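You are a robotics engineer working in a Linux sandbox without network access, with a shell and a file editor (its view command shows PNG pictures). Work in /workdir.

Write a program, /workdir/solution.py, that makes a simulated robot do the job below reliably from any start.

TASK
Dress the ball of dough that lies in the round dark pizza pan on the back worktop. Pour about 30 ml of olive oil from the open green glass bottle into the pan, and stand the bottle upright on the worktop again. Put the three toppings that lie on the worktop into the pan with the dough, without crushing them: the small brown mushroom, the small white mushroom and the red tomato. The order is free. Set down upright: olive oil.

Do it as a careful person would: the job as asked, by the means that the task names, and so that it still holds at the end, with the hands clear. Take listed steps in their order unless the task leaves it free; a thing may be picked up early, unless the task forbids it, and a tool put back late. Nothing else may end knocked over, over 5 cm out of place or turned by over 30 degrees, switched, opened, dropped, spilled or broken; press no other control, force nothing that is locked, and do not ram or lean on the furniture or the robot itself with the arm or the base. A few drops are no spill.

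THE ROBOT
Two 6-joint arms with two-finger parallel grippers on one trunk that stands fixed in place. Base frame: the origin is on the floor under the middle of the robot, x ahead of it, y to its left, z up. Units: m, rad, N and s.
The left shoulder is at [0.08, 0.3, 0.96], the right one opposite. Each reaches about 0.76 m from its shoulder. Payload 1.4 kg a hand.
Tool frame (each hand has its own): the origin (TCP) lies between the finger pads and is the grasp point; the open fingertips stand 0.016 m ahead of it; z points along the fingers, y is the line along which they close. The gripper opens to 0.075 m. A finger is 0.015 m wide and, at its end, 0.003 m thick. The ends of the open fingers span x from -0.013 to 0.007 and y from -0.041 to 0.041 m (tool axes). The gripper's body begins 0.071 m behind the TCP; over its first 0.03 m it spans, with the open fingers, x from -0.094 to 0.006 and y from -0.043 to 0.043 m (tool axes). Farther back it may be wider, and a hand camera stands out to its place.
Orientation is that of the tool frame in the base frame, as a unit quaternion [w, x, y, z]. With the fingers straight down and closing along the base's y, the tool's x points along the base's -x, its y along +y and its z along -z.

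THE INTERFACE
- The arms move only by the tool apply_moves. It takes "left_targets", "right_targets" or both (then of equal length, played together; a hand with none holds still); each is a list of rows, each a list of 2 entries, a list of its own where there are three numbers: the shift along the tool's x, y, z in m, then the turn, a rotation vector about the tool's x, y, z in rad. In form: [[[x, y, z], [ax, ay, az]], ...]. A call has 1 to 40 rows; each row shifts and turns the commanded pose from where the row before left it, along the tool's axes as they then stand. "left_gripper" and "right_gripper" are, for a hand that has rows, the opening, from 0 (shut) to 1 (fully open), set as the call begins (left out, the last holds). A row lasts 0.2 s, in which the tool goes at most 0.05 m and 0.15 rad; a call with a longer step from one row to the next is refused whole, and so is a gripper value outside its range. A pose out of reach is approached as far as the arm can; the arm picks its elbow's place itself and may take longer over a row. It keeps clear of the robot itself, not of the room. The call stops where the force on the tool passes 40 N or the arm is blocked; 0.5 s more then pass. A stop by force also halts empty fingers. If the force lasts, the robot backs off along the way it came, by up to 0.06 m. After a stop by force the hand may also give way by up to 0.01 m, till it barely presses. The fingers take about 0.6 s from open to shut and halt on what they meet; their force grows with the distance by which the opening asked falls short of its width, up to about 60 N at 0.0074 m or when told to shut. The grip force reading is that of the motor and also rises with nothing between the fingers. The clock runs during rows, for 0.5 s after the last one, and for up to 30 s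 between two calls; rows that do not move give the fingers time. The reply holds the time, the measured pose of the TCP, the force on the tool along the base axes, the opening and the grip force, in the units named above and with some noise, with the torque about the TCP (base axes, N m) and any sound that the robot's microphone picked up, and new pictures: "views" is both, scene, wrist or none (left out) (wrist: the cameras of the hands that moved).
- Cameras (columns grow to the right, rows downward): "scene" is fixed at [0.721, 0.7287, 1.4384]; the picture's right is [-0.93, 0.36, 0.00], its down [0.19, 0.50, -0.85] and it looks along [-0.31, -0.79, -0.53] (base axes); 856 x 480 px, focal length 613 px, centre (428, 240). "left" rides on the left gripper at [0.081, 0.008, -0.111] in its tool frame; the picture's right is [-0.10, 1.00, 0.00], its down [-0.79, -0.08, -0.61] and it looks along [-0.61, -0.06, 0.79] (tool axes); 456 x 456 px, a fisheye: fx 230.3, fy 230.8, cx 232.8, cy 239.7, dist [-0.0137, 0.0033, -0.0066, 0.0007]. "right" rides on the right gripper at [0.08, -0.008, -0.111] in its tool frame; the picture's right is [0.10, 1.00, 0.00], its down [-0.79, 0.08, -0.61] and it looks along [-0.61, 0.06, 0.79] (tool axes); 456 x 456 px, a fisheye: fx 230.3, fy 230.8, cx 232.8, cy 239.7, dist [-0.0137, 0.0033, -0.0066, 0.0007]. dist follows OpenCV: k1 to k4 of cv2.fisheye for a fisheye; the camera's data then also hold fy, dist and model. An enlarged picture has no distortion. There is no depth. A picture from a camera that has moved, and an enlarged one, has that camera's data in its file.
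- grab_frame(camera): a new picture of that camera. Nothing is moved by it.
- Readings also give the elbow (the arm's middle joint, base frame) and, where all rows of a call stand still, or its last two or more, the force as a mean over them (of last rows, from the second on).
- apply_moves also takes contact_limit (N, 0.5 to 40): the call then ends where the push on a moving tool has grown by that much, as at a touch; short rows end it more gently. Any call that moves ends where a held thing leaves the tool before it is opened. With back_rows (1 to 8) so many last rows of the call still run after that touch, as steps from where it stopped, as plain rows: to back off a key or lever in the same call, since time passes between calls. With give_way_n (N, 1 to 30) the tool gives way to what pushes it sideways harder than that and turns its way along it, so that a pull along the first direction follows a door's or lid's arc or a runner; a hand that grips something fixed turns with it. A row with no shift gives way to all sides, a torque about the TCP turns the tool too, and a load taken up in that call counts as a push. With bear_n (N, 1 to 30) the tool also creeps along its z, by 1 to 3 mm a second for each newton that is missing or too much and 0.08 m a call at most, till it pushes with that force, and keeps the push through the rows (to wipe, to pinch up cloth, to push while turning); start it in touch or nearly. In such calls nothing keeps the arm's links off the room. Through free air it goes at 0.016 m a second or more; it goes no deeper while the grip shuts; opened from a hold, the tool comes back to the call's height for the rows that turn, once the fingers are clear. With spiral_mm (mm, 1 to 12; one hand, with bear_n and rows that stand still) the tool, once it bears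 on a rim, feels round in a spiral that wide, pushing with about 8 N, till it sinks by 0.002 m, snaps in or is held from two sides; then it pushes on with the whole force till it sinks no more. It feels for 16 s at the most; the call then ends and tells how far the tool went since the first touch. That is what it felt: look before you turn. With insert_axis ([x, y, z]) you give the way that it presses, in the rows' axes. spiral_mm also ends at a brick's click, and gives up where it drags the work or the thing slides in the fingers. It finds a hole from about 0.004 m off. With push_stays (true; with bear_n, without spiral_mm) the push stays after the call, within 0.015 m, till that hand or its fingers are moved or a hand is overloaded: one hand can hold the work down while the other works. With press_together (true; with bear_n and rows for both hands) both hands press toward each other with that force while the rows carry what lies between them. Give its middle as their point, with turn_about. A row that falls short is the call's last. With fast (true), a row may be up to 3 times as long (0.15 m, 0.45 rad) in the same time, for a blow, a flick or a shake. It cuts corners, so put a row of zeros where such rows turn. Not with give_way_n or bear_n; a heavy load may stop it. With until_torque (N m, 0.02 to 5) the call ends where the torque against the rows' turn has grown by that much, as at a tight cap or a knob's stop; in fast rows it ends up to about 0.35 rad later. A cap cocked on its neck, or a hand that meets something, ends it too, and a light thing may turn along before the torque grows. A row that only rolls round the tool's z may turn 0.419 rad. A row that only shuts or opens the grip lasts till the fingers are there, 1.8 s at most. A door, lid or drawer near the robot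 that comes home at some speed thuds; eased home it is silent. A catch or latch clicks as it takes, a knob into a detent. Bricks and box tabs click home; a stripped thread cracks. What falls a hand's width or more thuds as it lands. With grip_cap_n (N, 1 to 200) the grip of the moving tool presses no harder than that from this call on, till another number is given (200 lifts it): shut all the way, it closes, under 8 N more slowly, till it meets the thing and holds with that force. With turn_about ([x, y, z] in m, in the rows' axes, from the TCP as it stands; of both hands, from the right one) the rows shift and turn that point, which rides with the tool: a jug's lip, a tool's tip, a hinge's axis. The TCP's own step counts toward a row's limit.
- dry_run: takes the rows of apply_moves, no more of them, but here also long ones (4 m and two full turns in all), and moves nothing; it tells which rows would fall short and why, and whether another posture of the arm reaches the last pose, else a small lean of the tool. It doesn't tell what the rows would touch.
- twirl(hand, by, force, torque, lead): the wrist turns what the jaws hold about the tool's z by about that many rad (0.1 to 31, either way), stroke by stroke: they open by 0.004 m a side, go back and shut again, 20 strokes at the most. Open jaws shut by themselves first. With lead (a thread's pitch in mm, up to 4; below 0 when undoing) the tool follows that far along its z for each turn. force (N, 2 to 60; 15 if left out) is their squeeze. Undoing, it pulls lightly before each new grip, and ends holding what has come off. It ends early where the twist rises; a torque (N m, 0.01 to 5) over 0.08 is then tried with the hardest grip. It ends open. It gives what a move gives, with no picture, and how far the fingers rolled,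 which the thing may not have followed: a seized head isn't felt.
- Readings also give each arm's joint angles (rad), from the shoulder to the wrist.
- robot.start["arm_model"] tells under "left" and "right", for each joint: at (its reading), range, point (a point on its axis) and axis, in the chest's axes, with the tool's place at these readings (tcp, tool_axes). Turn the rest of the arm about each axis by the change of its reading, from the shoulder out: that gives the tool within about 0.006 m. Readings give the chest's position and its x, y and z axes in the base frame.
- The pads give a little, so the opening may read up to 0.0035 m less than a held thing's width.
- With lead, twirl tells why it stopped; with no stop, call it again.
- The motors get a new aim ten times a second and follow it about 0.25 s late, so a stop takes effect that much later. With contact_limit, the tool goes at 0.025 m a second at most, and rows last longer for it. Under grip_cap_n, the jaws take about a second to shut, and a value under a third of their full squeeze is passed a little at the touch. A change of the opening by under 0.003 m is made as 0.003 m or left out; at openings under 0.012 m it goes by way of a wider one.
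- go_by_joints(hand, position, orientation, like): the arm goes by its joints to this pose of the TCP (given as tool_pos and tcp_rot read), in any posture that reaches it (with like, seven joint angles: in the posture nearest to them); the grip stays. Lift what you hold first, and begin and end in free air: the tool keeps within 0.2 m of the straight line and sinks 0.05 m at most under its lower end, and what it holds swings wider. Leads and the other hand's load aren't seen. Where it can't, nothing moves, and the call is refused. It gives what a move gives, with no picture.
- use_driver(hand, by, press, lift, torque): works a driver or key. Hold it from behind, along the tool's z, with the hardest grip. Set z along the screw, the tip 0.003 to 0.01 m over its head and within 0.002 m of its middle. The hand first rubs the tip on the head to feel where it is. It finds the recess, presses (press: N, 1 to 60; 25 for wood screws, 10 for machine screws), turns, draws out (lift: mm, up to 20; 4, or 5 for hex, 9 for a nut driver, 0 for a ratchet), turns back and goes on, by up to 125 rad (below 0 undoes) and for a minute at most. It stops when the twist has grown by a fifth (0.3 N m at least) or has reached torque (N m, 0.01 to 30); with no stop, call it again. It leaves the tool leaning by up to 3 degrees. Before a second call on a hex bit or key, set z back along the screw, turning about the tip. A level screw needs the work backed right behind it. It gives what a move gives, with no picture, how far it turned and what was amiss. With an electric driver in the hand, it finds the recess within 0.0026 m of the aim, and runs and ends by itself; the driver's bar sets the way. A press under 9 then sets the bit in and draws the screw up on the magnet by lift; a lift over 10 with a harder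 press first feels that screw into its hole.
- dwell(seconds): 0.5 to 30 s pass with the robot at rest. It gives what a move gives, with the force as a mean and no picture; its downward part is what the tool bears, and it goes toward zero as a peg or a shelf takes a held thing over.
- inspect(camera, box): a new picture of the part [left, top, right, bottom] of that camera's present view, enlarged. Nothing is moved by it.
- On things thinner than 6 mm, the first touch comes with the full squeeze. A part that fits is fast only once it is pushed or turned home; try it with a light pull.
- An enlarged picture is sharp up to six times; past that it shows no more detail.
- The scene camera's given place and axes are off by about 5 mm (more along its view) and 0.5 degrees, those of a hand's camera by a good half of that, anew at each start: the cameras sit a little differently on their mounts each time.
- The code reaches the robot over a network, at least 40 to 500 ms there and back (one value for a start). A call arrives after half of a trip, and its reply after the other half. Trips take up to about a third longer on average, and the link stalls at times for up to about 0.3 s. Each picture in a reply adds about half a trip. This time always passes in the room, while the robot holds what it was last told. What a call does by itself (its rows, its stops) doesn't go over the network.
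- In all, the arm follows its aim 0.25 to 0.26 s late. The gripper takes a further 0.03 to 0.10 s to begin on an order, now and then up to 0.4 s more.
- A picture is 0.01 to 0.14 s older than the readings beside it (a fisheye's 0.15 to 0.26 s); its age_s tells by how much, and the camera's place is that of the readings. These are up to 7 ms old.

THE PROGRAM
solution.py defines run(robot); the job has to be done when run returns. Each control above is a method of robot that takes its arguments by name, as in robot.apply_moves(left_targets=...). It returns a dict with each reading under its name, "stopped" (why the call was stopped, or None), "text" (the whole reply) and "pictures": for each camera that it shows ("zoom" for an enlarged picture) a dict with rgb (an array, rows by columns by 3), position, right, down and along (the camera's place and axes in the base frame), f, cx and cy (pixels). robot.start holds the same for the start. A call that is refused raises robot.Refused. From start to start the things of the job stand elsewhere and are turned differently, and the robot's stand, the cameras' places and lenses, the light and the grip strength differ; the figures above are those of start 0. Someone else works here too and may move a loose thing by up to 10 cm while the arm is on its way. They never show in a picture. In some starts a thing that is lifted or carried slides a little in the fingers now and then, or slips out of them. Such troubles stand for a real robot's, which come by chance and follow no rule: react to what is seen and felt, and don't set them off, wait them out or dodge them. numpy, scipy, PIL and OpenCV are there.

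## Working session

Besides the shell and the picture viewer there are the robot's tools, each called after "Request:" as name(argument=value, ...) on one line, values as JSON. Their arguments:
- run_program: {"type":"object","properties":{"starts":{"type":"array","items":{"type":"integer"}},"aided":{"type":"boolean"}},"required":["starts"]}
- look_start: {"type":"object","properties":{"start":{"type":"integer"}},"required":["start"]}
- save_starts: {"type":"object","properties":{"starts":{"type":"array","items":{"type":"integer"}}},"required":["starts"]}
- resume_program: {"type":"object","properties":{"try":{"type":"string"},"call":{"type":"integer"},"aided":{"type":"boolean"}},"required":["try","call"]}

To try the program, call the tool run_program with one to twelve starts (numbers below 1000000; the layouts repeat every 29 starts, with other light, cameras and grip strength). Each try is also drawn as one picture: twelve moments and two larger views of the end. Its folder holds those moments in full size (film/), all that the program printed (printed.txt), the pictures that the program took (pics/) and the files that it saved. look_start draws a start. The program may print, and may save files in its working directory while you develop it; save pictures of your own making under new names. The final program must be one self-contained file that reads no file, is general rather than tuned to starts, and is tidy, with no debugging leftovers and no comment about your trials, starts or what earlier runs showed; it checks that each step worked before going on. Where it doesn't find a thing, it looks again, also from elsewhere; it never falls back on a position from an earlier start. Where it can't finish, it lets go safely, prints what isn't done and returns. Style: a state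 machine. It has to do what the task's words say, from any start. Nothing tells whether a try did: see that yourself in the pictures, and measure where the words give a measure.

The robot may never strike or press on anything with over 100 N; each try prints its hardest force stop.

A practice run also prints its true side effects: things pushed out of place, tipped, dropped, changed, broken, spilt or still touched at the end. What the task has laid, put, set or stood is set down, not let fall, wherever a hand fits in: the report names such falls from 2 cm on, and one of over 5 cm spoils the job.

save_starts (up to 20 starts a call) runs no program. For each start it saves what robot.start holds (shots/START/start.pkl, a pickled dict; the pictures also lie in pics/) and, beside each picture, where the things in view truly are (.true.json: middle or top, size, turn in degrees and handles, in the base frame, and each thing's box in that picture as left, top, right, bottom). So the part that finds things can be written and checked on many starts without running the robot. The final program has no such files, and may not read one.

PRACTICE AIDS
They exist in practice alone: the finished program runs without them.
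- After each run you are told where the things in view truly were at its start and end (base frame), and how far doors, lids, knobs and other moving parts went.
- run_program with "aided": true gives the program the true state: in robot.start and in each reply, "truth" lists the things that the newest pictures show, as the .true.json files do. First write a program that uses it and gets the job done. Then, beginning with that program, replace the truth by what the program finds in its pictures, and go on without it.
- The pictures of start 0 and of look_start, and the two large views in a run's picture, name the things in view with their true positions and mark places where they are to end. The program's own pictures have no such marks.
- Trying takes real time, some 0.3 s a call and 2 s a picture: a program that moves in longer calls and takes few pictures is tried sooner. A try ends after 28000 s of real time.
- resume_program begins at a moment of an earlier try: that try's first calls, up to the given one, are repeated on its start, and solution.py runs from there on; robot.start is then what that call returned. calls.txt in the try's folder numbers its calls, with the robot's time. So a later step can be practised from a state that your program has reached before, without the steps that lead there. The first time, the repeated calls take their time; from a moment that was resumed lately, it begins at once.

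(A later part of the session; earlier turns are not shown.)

Request:
run_program(starts=[104,106,108,110,112,114,121,122,127,133], aided=true)

```text
start 104: the program ran to its end; ended at 287 s after 243 calls; force stops 0; side effects: none; picture: runs/019_start104/film.png
truly, at the start (base frame, m): olive oil bottle middle [0.54, 0.228, 0.919], turned 56.0 degrees; pizza pan middle [0.57, -0.05, 0.831], turned -90.0 degrees; back counter worktop top [0.648, -0.355, 0.82], turned -90.0 degrees; mushroom middle [0.397, 0.222, 0.842], turned -27.0 degrees; mushroom middle [0.429, -0.333, 0.842], turned -34.0 degrees; tomato middle [0.592, -0.3, 0.846], turned -56.0 degrees; lid middle [0.6, 0.35, 0.828], turned -90.0 degrees; top left back counter drawer middle [0.588, 0.434, 0.709], slid to 0.0 (shut 0.0, open 0.455); pepper mill middle [0.673, 0.191, 0.871], turned -90.0 degrees; pepper mill head middle [0.673, 0.191, 0.943], turned to 0.0 degrees (shut 0.0, open 360.0); dough ball middle [0.57, -0.05, 0.844]; mixer bowl middle [0.58, 0.567, 0.936], turned -90.0 degrees; stand mixer beater middle [0.58, 0.585, 0.951], turned to 0.0 degrees (shut 0.0, open 180.0); caper jar middle [0.757, 0.34, 0.886], turned -140.0 degrees; lid middle [0.757, 0.34, 0.949], turned -140.0 degrees; second left back counter drawer middle [0.588, 0.434, 0.581], slid to 0.0 (shut 0.0, open 0.455)
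truly, at the end (base frame, m): olive oil bottle middle [0.537, 0.222, 0.919], turned 59.0 degrees; pizza pan middle [0.57, -0.05, 0.831], turned -90.0 degrees; back counter worktop top [0.648, -0.355, 0.82], turned -90.0 degrees; mushroom middle [0.527, 0.038, 0.846], turned -42.0 degrees; mushroom middle [0.519, -0.139, 0.846], turned -10.0 degrees; tomato middle [0.47, -0.051, 0.85], turned -25.0 degrees; pepper mill head middle [0.673, 0.191, 0.943], turned to 0.0 degrees (shut 0.0, open 360.0); lid middle [0.6, 0.35, 0.828], turned -90.0 degrees; stand mixer beater middle [0.58, 0.585, 0.951], turned to 0.0 degrees (shut 0.0, open 180.0)
truly, parts that move: top left back counter drawer slides from 0 (shut) to 455 (open) mm: 0 at the start, 0 to 0 on the way, 0 at the end; pepper mill head turns from 0 (shut) to 360 (open) degrees: 0 at the start, 0 to 0 on the way, 0 at the end; stand mixer beater turns from 0 (shut) to 180 (open) degrees: 0 at the start, 0 to 0 on the way, 0 at the end; second left back counter drawer slides from 0 (shut) to 455 (open) mm: 0 at the start, 0 to 0 on the way, 0 at the end; middle back counter cupboard door turns from 0 (shut) to 94 (open) degrees: 0 at the start, 0 to 0 on the way, 0 at the end; stand mixer speed dial turns from 0 (shut) to 120 (open) degrees: 0 at the start, 0 to 0 on the way, 0 at the end; stand mixer head turns from 0 (shut) to 50 (open) degrees: -0 at the start, -0 to -0 on the way, -0 at the end; left back counter cupboard door turns from 0 (shut) to 94 (open) degrees: 0 at the start, 0 to 0 on the way, 0 at the end
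Done, with about 30 ml of oil.

start 106: the program ran to its end; ended at 344 s after 245 calls; force stops 0; side effects: none; picture: runs/019_start106/film.png
truly, at the start (base frame, m): olive oil bottle middle [0.539, 0.25, 0.919], turned -74.0 degrees; pizza pan middle [0.57, 0.0, 0.831], turned -90.0 degrees; back counter worktop top [0.648, -0.305, 0.82], turned -90.0 degrees; mushroom middle [0.4, 0.22, 0.842], turned -152.0 degrees; mushroom middle [0.426, -0.27, 0.842], turned 96.0 degrees; tomato middle [0.625, -0.325, 0.846], turned -100.0 degrees; pepper mill middle [0.673, 0.241, 0.871], turned -90.0 degrees; pepper mill head middle [0.673, 0.241, 0.943], turned to 0.0 degrees (shut 0.0, open 360.0); top left back counter drawer middle [0.588, 0.484, 0.709], slid to 0.0 (shut 0.0, open 0.455); dough ball middle [0.57, 0.0, 0.844]; caper jar middle [0.757, 0.39, 0.886], turned -140.0 degrees; lid middle [0.757, 0.39, 0.949], turned -140.0 degrees; mixer bowl middle [0.58, 0.617, 0.936], turned -90.0 degrees; stand mixer beater middle [0.58, 0.635, 0.951], turned to 0.0 degrees (shut 0.0, open 180.0); second left back counter drawer middle [0.588, 0.484, 0.581], slid to 0.0 (shut 0.0, open 0.455); middle back counter cupboard door middle [0.397, -0.403, 0.47], turned to 0.0 degrees (shut 0.0, open 94.0)
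truly, at the end (base frame, m): olive oil bottle middle [0.54, 0.245, 0.919], turned -75.0 degrees; pizza pan middle [0.57, 0.0, 0.831], turned -90.0 degrees; back counter worktop top [0.648, -0.305, 0.82], turned -90.0 degrees; mushroom middle [0.519, 0.082, 0.846], turned -164.0 degrees; mushroom middle [0.523, -0.093, 0.846], turned 117.0 degrees; tomato middle [0.47, -0.007, 0.85], turned -87.0 degrees; pepper mill head middle [0.673, 0.241, 0.943], turned to 0.0 degrees (shut 0.0, open 360.0); lid middle [0.6, 0.4, 0.828], turned -90.0 degrees
truly, parts that move: pepper mill head turns from 0 (shut) to 360 (open) degrees: 0 at the start, 0 to 0 on the way, 0 at the end; top left back counter drawer slides from 0 (shut) to 455 (open) mm: 0 at the start, 0 to 0 on the way, 0 at the end; stand mixer beater turns from 0 (shut) to 180 (open) degrees: 0 at the start, 0 to 0 on the way, 0 at the end; second left back counter drawer slides from 0 (shut) to 455 (open) mm: 0 at the start, 0 to 0 on the way, 0 at the end; middle back counter cupboard door turns from 0 (shut) to 94 (open) degrees: 0 at the start, 0 to 0 on the way, 0 at the end; stand mixer speed dial turns from 0 (shut) to 120 (open) degrees: 0 at the start, 0 to 0 on the way, 0 at the end; stand mixer head turns from 0 (shut) to 50 (open) degrees: -0 at the start, -0 to -0 on the way, -0 at the end; left back counter cupboard door turns from 0 (shut) to 94 (open) degrees: 0 at the start, 0 to 0 on the way, 0 at the end
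Done, with about 28 ml of oil.

start 108: the program ran to its end; ended at 325 s after 244 calls; force stops 0; side effects: none; picture: runs/019_start108/film.png
truly, at the start (base frame, m): olive oil bottle middle [0.464, 0.22, 0.919], turned 24.0 degrees; pizza pan middle [0.57, 0.0, 0.831], turned -90.0 degrees; back counter worktop top [0.648, -0.305, 0.82], turned -90.0 degrees; mushroom middle [0.458, 0.325, 0.842], turned -77.0 degrees; mushroom middle [0.402, -0.244, 0.842], turned -133.0 degrees; tomato middle [0.604, -0.289, 0.846], turned -84.0 degrees; lid middle [0.6, 0.4, 0.828], turned -90.0 degrees; dough ball middle [0.57, 0.0, 0.844]; pepper mill middle [0.673, 0.241, 0.871], turned -90.0 degrees; pepper mill head middle [0.673, 0.241, 0.943], turned to 0.0 degrees (shut 0.0, open 360.0); top left back counter drawer middle [0.588, 0.484, 0.709], slid to 0.0 (shut 0.0, open 0.455); middle back counter cupboard door middle [0.397, -0.403, 0.47], turned to 0.0 degrees (shut 0.0, open 94.0); mixer bowl middle [0.58, 0.617, 0.936], turned -90.0 degrees; stand mixer beater middle [0.58, 0.635, 0.951], turned to 0.0 degrees (shut 0.0, open 180.0)
truly, at the end (base frame, m): olive oil bottle middle [0.465, 0.221, 0.919], turned 23.0 degrees; pizza pan middle [0.57, 0.0, 0.831], turned -90.0 degrees; back counter worktop top [0.648, -0.305, 0.82], turned -90.0 degrees; mushroom middle [0.527, 0.086, 0.846], turned -105.0 degrees; mushroom middle [0.525, -0.087, 0.846], turned -118.0 degrees; tomato middle [0.474, 0.002, 0.85], turned -69.0 degrees; pepper mill head middle [0.673, 0.241, 0.943], turned to 0.0 degrees (shut 0.0, open 360.0); lid middle [0.6, 0.4, 0.828], turned -90.0 degrees
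truly, parts that move: pepper mill head turns from 0 (shut) to 360 (open) degrees: 0 at the start, 0 to 0 on the way, 0 at the end; top left back counter drawer slides from 0 (shut) to 455 (open) mm: 0 at the start, 0 to 0 on the way, 0 at the end; middle back counter cupboard door turns from 0 (shut) to 94 (open) degrees: 0 at the start, 0 to 0 on the way, 0 at the end; stand mixer beater turns from 0 (shut) to 180 (open) degrees: 0 at the start, 0 to 0 on the way, 0 at the end; second left back counter drawer slides from 0 (shut) to 455 (open) mm: 0 at the start, 0 to 0 on the way, 0 at the end; left back counter cupboard door turns from 0 (shut) to 94 (open) degrees: 0 at the start, 0 to 0 on the way, 0 at the end
Done, with about 29 ml of oil.

start 110: the program ran to its end; ended at 382 s after 280 calls; force stops 0; side effects: none; picture: runs/019_start110/film.png
truly, at the start (base frame, m): olive oil bottle middle [0.532, 0.287, 0.919], turned 154.0 degrees; pizza pan middle [0.52, 0.0, 0.831], turned -90.0 degrees; back counter worktop top [0.598, -0.305, 0.82], turned -90.0 degrees; mushroom middle [0.403, 0.246, 0.842], turned 137.0 degrees; mushroom middle [0.437, -0.344, 0.842], turned -33.0 degrees; tomato middle [0.582, -0.337, 0.846], turned 88.0 degrees; lid middle [0.55, 0.4, 0.828], turned -90.0 degrees; pepper mill middle [0.623, 0.241, 0.871], turned -90.0 degrees; pepper mill head middle [0.623, 0.241, 0.943], turned to 0.0 degrees (shut 0.0, open 360.0); dough ball middle [0.52, 0.0, 0.844]; top left back counter drawer middle [0.538, 0.484, 0.709], slid to 0.0 (shut 0.0, open 0.455); mixer bowl middle [0.53, 0.617, 0.936], turned -90.0 degrees; stand mixer beater middle [0.53, 0.635, 0.951], turned to 0.0 degrees (shut 0.0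, open 180.0); caper jar middle [0.707, 0.39, 0.886], turned -140.0 degrees; lid middle [0.707, 0.39, 0.949], turned -140.0 degrees; second left back counter drawer middle [0.538, 0.484, 0.581], slid to 0.0 (shut 0.0, open 0.455)
truly, at the end (base frame, m): olive oil bottle middle [0.532, 0.283, 0.919], turned 155.0 degrees; pizza pan middle [0.52, 0.0, 0.831], turned -90.0 degrees; back counter worktop top [0.598, -0.305, 0.82], turned -90.0 degrees; mushroom middle [0.476, 0.082, 0.846], turned 119.0 degrees; mushroom middle [0.468, -0.097, 0.843], turned -7.0 degrees; tomato middle [0.422, -0.012, 0.85], turned 111.0 degrees; pepper mill head middle [0.623, 0.241, 0.943], turned to 0.0 degrees (shut 0.0, open 360.0); lid middle [0.55, 0.4, 0.828], turned -90.0 degrees; pepper mill middle [0.623, 0.241, 0.871], turned -90.0 degrees
truly, parts that move: pepper mill head turns from 0 (shut) to 360 (open) degrees: 0 at the start, 0 to 0 on the way, 0 at the end; top left back counter drawer slides from 0 (shut) to 455 (open) mm: 0 at the start, 0 to 0 on the way, 0 at the end; stand mixer beater turns from 0 (shut) to 180 (open) degrees: 0 at the start, 0 to 0 on the way, 0 at the end; second left back counter drawer slides from 0 (shut) to 455 (open) mm: 0 at the start, 0 to 0 on the way, 0 at the end; middle back counter cupboard door turns from 0 (shut) to 94 (open) degrees: 0 at the start, 0 to 0 on the way, 0 at the end; stand mixer speed dial turns from 0 (shut) to 120 (open) degrees: 0 at the start, 0 to 0 on the way, 0 at the end; stand mixer head turns from 0 (shut) to 50 (open) degrees: -0 at the start, -0 to -0 on the way, -0 at the end; left back counter cupboard door turns from 0 (shut) to 94 (open) degrees: 0 at the start, 0 to 0 on the way, 0 at the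 end
take_topping: the fingers did not close on the white mushroom
take_topping: the white mushroom is not where it was
Done, with about 30 ml of oil.

start 112: the program ran to its end; ended at 374 s after 245 calls; force stops 0; side effects: none; picture: runs/019_start112/film.png
truly, at the start (base frame, m): olive oil bottle middle [0.546, 0.355, 0.919], turned 88.0 degrees; pizza pan middle [0.62, 0.0, 0.831], turned -90.0 degrees; back counter worktop top [0.698, -0.305, 0.82], turned -90.0 degrees; mushroom middle [0.514, 0.265, 0.842], turned -162.0 degrees; mushroom middle [0.487, -0.344, 0.842], turned -54.0 degrees; tomato middle [0.762, -0.252, 0.846], turned -174.0 degrees; mixer bowl middle [0.63, 0.617, 0.936], turned -90.0 degrees; stand mixer beater middle [0.63, 0.635, 0.951], turned to 0.0 degrees (shut 0.0, open 180.0); lid middle [0.65, 0.4, 0.828], turned -90.0 degrees; top left back counter drawer middle [0.638, 0.484, 0.709], slid to 0.0 (shut 0.0, open 0.455); dough ball middle [0.62, 0.0, 0.844]; middle back counter cupboard door middle [0.447, -0.403, 0.47], turned to 0.0 degrees (shut 0.0, open 94.0); stand mixer middle [0.7, 0.635, 0.932], turned -90.0 degrees; second left back counter drawer middle [0.638, 0.484, 0.581], slid to 0.0 (shut 0.0, open 0.455); stand mixer head middle [0.711, 0.635, 1.106], turned to -0.0 degrees (shut 0.0, open 50.0)
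truly, at the end (base frame, m): olive oil bottle middle [0.547, 0.35, 0.919], turned 87.0 degrees; pizza pan middle [0.62, 0.0, 0.831], turned -90.0 degrees; back counter worktop top [0.698, -0.305, 0.82], turned -90.0 degrees; mushroom middle [0.595, 0.093, 0.846], turned 133.0 degrees; mushroom middle [0.555, -0.076, 0.846], turned -22.0 degrees; tomato middle [0.514, 0.02, 0.85], turned -162.0 degrees
truly, parts that move: stand mixer beater turns from 0 (shut) to 180 (open) degrees: 0 at the start, 0 to 0 on the way, 0 at the end; top left back counter drawer slides from 0 (shut) to 455 (open) mm: 0 at the start, 0 to 0 on the way, 0 at the end; middle back counter cupboard door turns from 0 (shut) to 94 (open) degrees: 0 at the start, 0 to 0 on the way, 0 at the end; second left back counter drawer slides from 0 (shut) to 455 (open) mm: 0 at the start, 0 to 0 on the way, 0 at the end; stand mixer head turns from 0 (shut) to 50 (open) degrees: -0 at the start, -0 to -0 on the way, -0 at the end; pepper mill head turns from 0 (shut) to 360 (open) degrees: 0 at the start, 0 to 0 on the way, 0 at the end; stand mixer speed dial turns from 0 (shut) to 120 (open) degrees: 0 at the start, 0 to 0 on the way, 0 at the end; left back counter cupboard door turns from 0 (shut) to 94 (open) degrees: 0 at the start, 0 to 0 on the way, 0 at the end
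Done, with about 33 ml of oil.

start 114: the program ran to its end; ended at 326 s after 246 calls; force stops 0; side effects: none; picture: runs/019_start114/film.png
truly, at the start (base frame, m): olive oil bottle middle [0.501, 0.226, 0.919], turned 4.0 degrees; pizza pan middle [0.57, 0.0, 0.831], turned -90.0 degrees; back counter worktop top [0.648, -0.305, 0.82], turned -90.0 degrees; mushroom middle [0.48, 0.314, 0.842], turned 94.0 degrees; mushroom middle [0.458, -0.32, 0.842], turned -141.0 degrees; tomato middle [0.674, -0.347, 0.846], turned 105.0 degrees; lid middle [0.6, 0.4, 0.828], turned -90.0 degrees; dough ball middle [0.57, 0.0, 0.844]; pepper mill middle [0.673, 0.241, 0.871], turned -90.0 degrees; pepper mill head middle [0.673, 0.241, 0.943], turned to 0.0 degrees (shut 0.0, open 360.0); top left back counter drawer middle [0.588, 0.484, 0.709], slid to 0.0 (shut 0.0, open 0.455); middle back counter cupboard door middle [0.397, -0.403, 0.47], turned to 0.0 degrees (shut 0.0, open 94.0); mixer bowl middle [0.58, 0.617, 0.936], turned -90.0 degrees
truly, at the end (base frame, m): olive oil bottle middle [0.501, 0.226, 0.919], turned 4.0 degrees; pizza pan middle [0.57, 0.0, 0.831], turned -90.0 degrees; back counter worktop top [0.648, -0.305, 0.82], turned -90.0 degrees; mushroom middle [0.599, 0.115, 0.846], turned 117.0 degrees; mushroom middle [0.481, -0.029, 0.846], turned -106.0 degrees; tomato middle [0.482, 0.069, 0.85], turned 130.0 degrees; pepper mill head middle [0.673, 0.241, 0.943], turned to 0.0 degrees (shut 0.0, open 360.0); lid middle [0.6, 0.4, 0.828], turned -90.0 degrees
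truly, parts that move: pepper mill head turns from 0 (shut) to 360 (open) degrees: 0 at the start, 0 to 0 on the way, 0 at the end; top left back counter drawer slides from 0 (shut) to 455 (open) mm: 0 at the start, 0 to 0 on the way, 0 at the end; middle back counter cupboard door turns from 0 (shut) to 94 (open) degrees: 0 at the start, 0 to 0 on the way, 0 at the end; stand mixer beater turns from 0 (shut) to 180 (open) degrees: 0 at the start, 0 to 0 on the way, 0 at the end; second left back counter drawer slides from 0 (shut) to 455 (open) mm: 0 at the start, 0 to 0 on the way, 0 at the end; stand mixer speed dial turns from 0 (shut) to 120 (open) degrees: 0 at the start, 0 to 0 on the way, 0 at the end; left back counter cupboard door turns from 0 (shut) to 94 (open) degrees: 0 at the start, 0 to 0 on the way, 0 at the end
Done, with about 29 ml of oil.

start 121: the program ran to its end; ended at 409 s after 261 calls; force stops 0; side effects: none; picture: runs/019_start121/film.png
truly, at the start (base frame, m): olive oil bottle middle [0.633, 0.208, 0.919], turned 162.0 degrees; pizza pan middle [0.62, -0.05, 0.831], turned -90.0 degrees; back counter worktop top [0.698, -0.355, 0.82], turned -90.0 degrees; mushroom middle [0.522, 0.222, 0.842], turned -60.0 degrees; mushroom middle [0.46, -0.322, 0.842], turned 64.0 degrees; tomato middle [0.741, -0.292, 0.846], turned 11.0 degrees; lid middle [0.65, 0.35, 0.828], turned -90.0 degrees; top left back counter drawer middle [0.638, 0.434, 0.709], slid to 0.0 (shut 0.0, open 0.455); dough ball middle [0.62, -0.05, 0.844]; pepper mill middle [0.723, 0.191, 0.871], turned -90.0 degrees; pepper mill head middle [0.723, 0.191, 0.943], turned to 0.0 degrees (shut 0.0, open 360.0); mixer bowl middle [0.63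, 0.567, 0.936], turned -90.0 degrees; stand mixer beater middle [0.63, 0.585, 0.951], turned to 0.0 degrees (shut 0.0, open 180.0); second left back counter drawer middle [0.638, 0.434, 0.581], slid to 0.0 (shut 0.0, open 0.455); caper jar middle [0.807, 0.34, 0.886], turned -140.0 degrees; lid middle [0.807, 0.34, 0.949], turned -140.0 degrees
truly, at the end (base frame, m): olive oil bottle middle [0.632, 0.206, 0.919], turned 161.0 degrees; pizza pan middle [0.62, -0.05, 0.831], turned -90.0 degrees; back counter worktop top [0.698, -0.355, 0.82], turned -90.0 degrees; mushroom middle [0.599, 0.044, 0.846], turned -89.0 degrees; mushroom middle [0.553, -0.128, 0.846], turned 85.0 degrees; tomato middle [0.529, -0.028, 0.85], turned 19.0 degrees
truly, parts that move: top left back counter drawer slides from 0 (shut) to 455 (open) mm: 0 at the start, 0 to 0 on the way, 0 at the end; pepper mill head turns from 0 (shut) to 360 (open) degrees: 0 at the start, 0 to 0 on the way, 0 at the end; stand mixer beater turns from 0 (shut) to 180 (open) degrees: 0 at the start, 0 to 0 on the way, 0 at the end; second left back counter drawer slides from 0 (shut) to 455 (open) mm: 0 at the start, 0 to 0 on the way, 0 at the end; middle back counter cupboard door turns from 0 (shut) to 94 (open) degrees: 0 at the start, 0 to 0 on the way, 0 at the end; stand mixer speed dial turns from 0 (shut) to 120 (open) degrees: 0 at the start, 0 to 0 on the way, 0 at the end; stand mixer head turns from 0 (shut) to 50 (open) degrees: -0 at the start, -0 to -0 on the way, -0 at the end; left back counter cupboard door turns from 0 (shut) to 94 (open) degrees: 0 at the start, 0 to 0 on the way, 0 at the end
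Done, with about 30 ml of oil.

start 122: the program ran to its end; ended at 316 s after 252 calls; force stops 0; side effects: none; picture: runs/019_start122/film.png
truly, at the start (base frame, m): olive oil bottle middle [0.54, 0.258, 0.919], turned -109.0 degrees; pizza pan middle [0.62, -0.05, 0.831], turned -90.0 degrees; back counter worktop top [0.698, -0.355, 0.82], turned -90.0 degrees; mushroom middle [0.436, 0.178, 0.842], turned -92.0 degrees; mushroom middle [0.491, -0.285, 0.842], turned -94.0 degrees; tomato middle [0.599, -0.381, 0.846], turned -81.0 degrees; lid middle [0.65, 0.35, 0.828], turned -90.0 degrees; top left back counter drawer middle [0.638, 0.434, 0.709], slid to 0.0 (shut 0.0, open 0.455); dough ball middle [0.62, -0.05, 0.844]; pepper mill middle [0.723, 0.191, 0.871], turned -90.0 degrees; pepper mill head middle [0.723, 0.191, 0.943], turned to 0.0 degrees (shut 0.0, open 360.0); mixer bowl middle [0.63, 0.567, 0.936], turned -90.0 degrees; stand mixer beater middle [0.63, 0.585, 0.951], turned to 0.0 degrees (shut 0.0, open 180.0); second left back counter drawer middle [0.638, 0.434, 0.581], slid to 0.0 (shut 0.0, open 0.455); caper jar middle [0.807, 0.34, 0.886], turned -140.0 degrees; lid middle [0.807, 0.34, 0.949], turned -140.0 degrees
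truly, at the end (base frame, m): olive oil bottle middle [0.539, 0.254, 0.919], turned -107.0 degrees; pizza pan middle [0.62, -0.05, 0.831], turned -90.0 degrees; back counter worktop top [0.698, -0.355, 0.82], turned -90.0 degrees; mushroom middle [0.582, 0.066, 0.843], turned -132.0 degrees; mushroom middle [0.553, -0.121, 0.846], turned -76.0 degrees; tomato middle [0.527, -0.02, 0.85], turned -62.0 degrees
truly, parts that move: top left back counter drawer slides from 0 (shut) to 455 (open) mm: 0 at the start, 0 to 0 on the way, 0 at the end; pepper mill head turns from 0 (shut) to 360 (open) degrees: 0 at the start, 0 to 0 on the way, 0 at the end; stand mixer beater turns from 0 (shut) to 180 (open) degrees: 0 at the start, 0 to 0 on the way, 0 at the end; second left back counter drawer slides from 0 (shut) to 455 (open) mm: 0 at the start, 0 to 0 on the way, 0 at the end; middle back counter cupboard door turns from 0 (shut) to 94 (open) degrees: 0 at the start, 0 to 0 on the way, 0 at the end; stand mixer head turns from 0 (shut) to 50 (open) degrees: -0 at the start, -0 to -0 on the way, -0 at the end; stand mixer speed dial turns from 0 (shut) to 120 (open) degrees: 0 at the start, 0 to 0 on the way, 0 at the end; left back counter cupboard door turns from 0 (shut) to 94 (open) degrees: 0 at the start, 0 to 0 on the way, 0 at the end
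Done, with about 31 ml of oil.

start 127: the program ran to its end; ended at 443 s after 257 calls; force stops 0; side effects: none; picture: runs/019_start127/film.png
truly, at the start (base frame, m): olive oil bottle middle [0.628, 0.352, 0.919], turned 133.0 degrees; pizza pan middle [0.67, 0.0, 0.831], turned -90.0 degrees; back counter worktop top [0.748, -0.305, 0.82], turned -90.0 degrees; mushroom middle [0.483, 0.28, 0.842], turned -74.0 degrees; mushroom middle [0.566, -0.349, 0.842], turned 62.0 degrees; tomato middle [0.731, -0.354, 0.846], turned -77.0 degrees; mixer bowl middle [0.68, 0.617, 0.936], turned -90.0 degrees; stand mixer beater middle [0.68, 0.635, 0.951], turned to 0.0 degrees (shut 0.0, open 180.0); lid middle [0.7, 0.4, 0.828], turned -90.0 degrees; top left back counter drawer middle [0.688, 0.484, 0.709], slid to 0.0 (shut 0.0, open 0.455); dough ball middle [0.67, 0.0, 0.844]; middle back counter cupboard door middle [0.497, -0.403, 0.47], turned to 0.0 degrees (shut 0.0, open 94.0)
truly, at the end (base frame, m): olive oil bottle middle [0.631, 0.349, 0.919], turned 138.0 degrees; pizza pan middle [0.67, 0.0, 0.831], turned -90.0 degrees; back counter worktop top [0.748, -0.305, 0.82], turned -90.0 degrees; mushroom middle [0.675, 0.099, 0.846], turned -92.0 degrees; mushroom middle [0.582, -0.051, 0.846], turned 93.0 degrees; tomato middle [0.58, 0.049, 0.85], turned -55.0 degrees
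truly, parts that move: stand mixer beater turns from 0 (shut) to 180 (open) degrees: 0 at the start, 0 to 0 on the way, 0 at the end; top left back counter drawer slides from 0 (shut) to 455 (open) mm: 0 at the start, 0 to 0 on the way, 0 at the end; middle back counter cupboard door turns from 0 (shut) to 94 (open) degrees: 0 at the start, 0 to 0 on the way, 0 at the end; pepper mill head turns from 0 (shut) to 360 (open) degrees: 0 at the start, 0 to 0 on the way, 0 at the end; stand mixer head turns from 0 (shut) to 50 (open) degrees: -0 at the start, -0 to -0 on the way, -0 at the end; stand mixer speed dial turns from 0 (shut) to 120 (open) degrees: 0 at the start, 0 to 0 on the way, 0 at the end; left back counter cupboard door turns from 0 (shut) to 94 (open) degrees: 0 at the start, 0 to 0 on the way, 0 at the end; second left back counter drawer slides from 0 (shut) to 455 (open) mm: 0 at the start, 0 to 0 on the way, 0 at the end
Done, with about 30 ml of oil.

start 133: the program ran to its end; ended at 352 s after 258 calls; force stops 0; side effects: none; picture: runs/019_start133/film.png
truly, at the start (base frame, m): olive oil bottle middle [0.54, 0.228, 0.919], turned 56.0 degrees; pizza pan middle [0.57, -0.05, 0.831], turned -90.0 degrees; back counter worktop top [0.648, -0.355, 0.82], turned -90.0 degrees; mushroom middle [0.397, 0.222, 0.842], turned -27.0 degrees; mushroom middle [0.429, -0.333, 0.842], turned -34.0 degrees; tomato middle [0.592, -0.3, 0.846], turned -56.0 degrees; lid middle [0.6, 0.35, 0.828], turned -90.0 degrees; top left back counter drawer middle [0.588, 0.434, 0.709], slid to 0.0 (shut 0.0, open 0.455); pepper mill middle [0.673, 0.191, 0.871], turned -90.0 degrees; pepper mill head middle [0.673, 0.191, 0.943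], turned to 0.0 degrees (shut 0.0, open 360.0); dough ball middle [0.57, -0.05, 0.844]; mixer bowl middle [0.58, 0.567, 0.936], turned -90.0 degrees; stand mixer beater middle [0.58, 0.585, 0.951], turned to 0.0 degrees (shut 0.0, open 180.0); caper jar middle [0.757, 0.34, 0.886], turned -140.0 degrees; lid middle [0.757, 0.34, 0.949], turned -140.0 degrees; second left back counter drawer middle [0.588, 0.434, 0.581], slid to 0.0 (shut 0.0, open 0.455)
truly, at the end (base frame, m): olive oil bottle middle [0.54, 0.225, 0.919], turned 56.0 degrees; pizza pan middle [0.57, -0.05, 0.831], turned -90.0 degrees; back counter worktop top [0.648, -0.355, 0.82], turned -90.0 degrees; mushroom middle [0.551, 0.046, 0.846], turned -61.0 degrees; mushroom middle [0.498, -0.12, 0.846], turned -6.0 degrees; tomato middle [0.468, -0.022, 0.85], turned -42.0 degrees; pepper mill head middle [0.673, 0.191, 0.943], turned to 0.0 degrees (shut 0.0, open 360.0); lid middle [0.6, 0.35, 0.828], turned -90.0 degrees; stand mixer beater middle [0.58, 0.585, 0.951], turned to 0.0 degrees (shut 0.0, open 180.0)
truly, parts that move: top left back counter drawer slides from 0 (shut) to 455 (open) mm: 0 at the start, 0 to 0 on the way, 0 at the end; pepper mill head turns from 0 (shut) to 360 (open) degrees: 0 at the start, 0 to 0 on the way, 0 at the end; stand mixer beater turns from 0 (shut) to 180 (open) degrees: 0 at the start, 0 to 0 on the way, 0 at the end; second left back counter drawer slides from 0 (shut) to 455 (open) mm: 0 at the start, 0 to 0 on the way, 0 at the end; middle back counter cupboard door turns from 0 (shut) to 94 (open) degrees: 0 at the start, 0 to 0 on the way, 0 at the end; stand mixer speed dial turns from 0 (shut) to 120 (open) degrees: 0 at the start, 0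 to 0 on the way, 0 at the end; stand mixer head turns from 0 (shut) to 50 (open) degrees: -0 at the start, -0 to -0 on the way, -0 at the end; left back counter cupboard door turns from 0 (shut) to 94 (open) degrees: 0 at the start, 0 to 0 on the way, 0 at the end
Done, with about 29 ml of oil.
```

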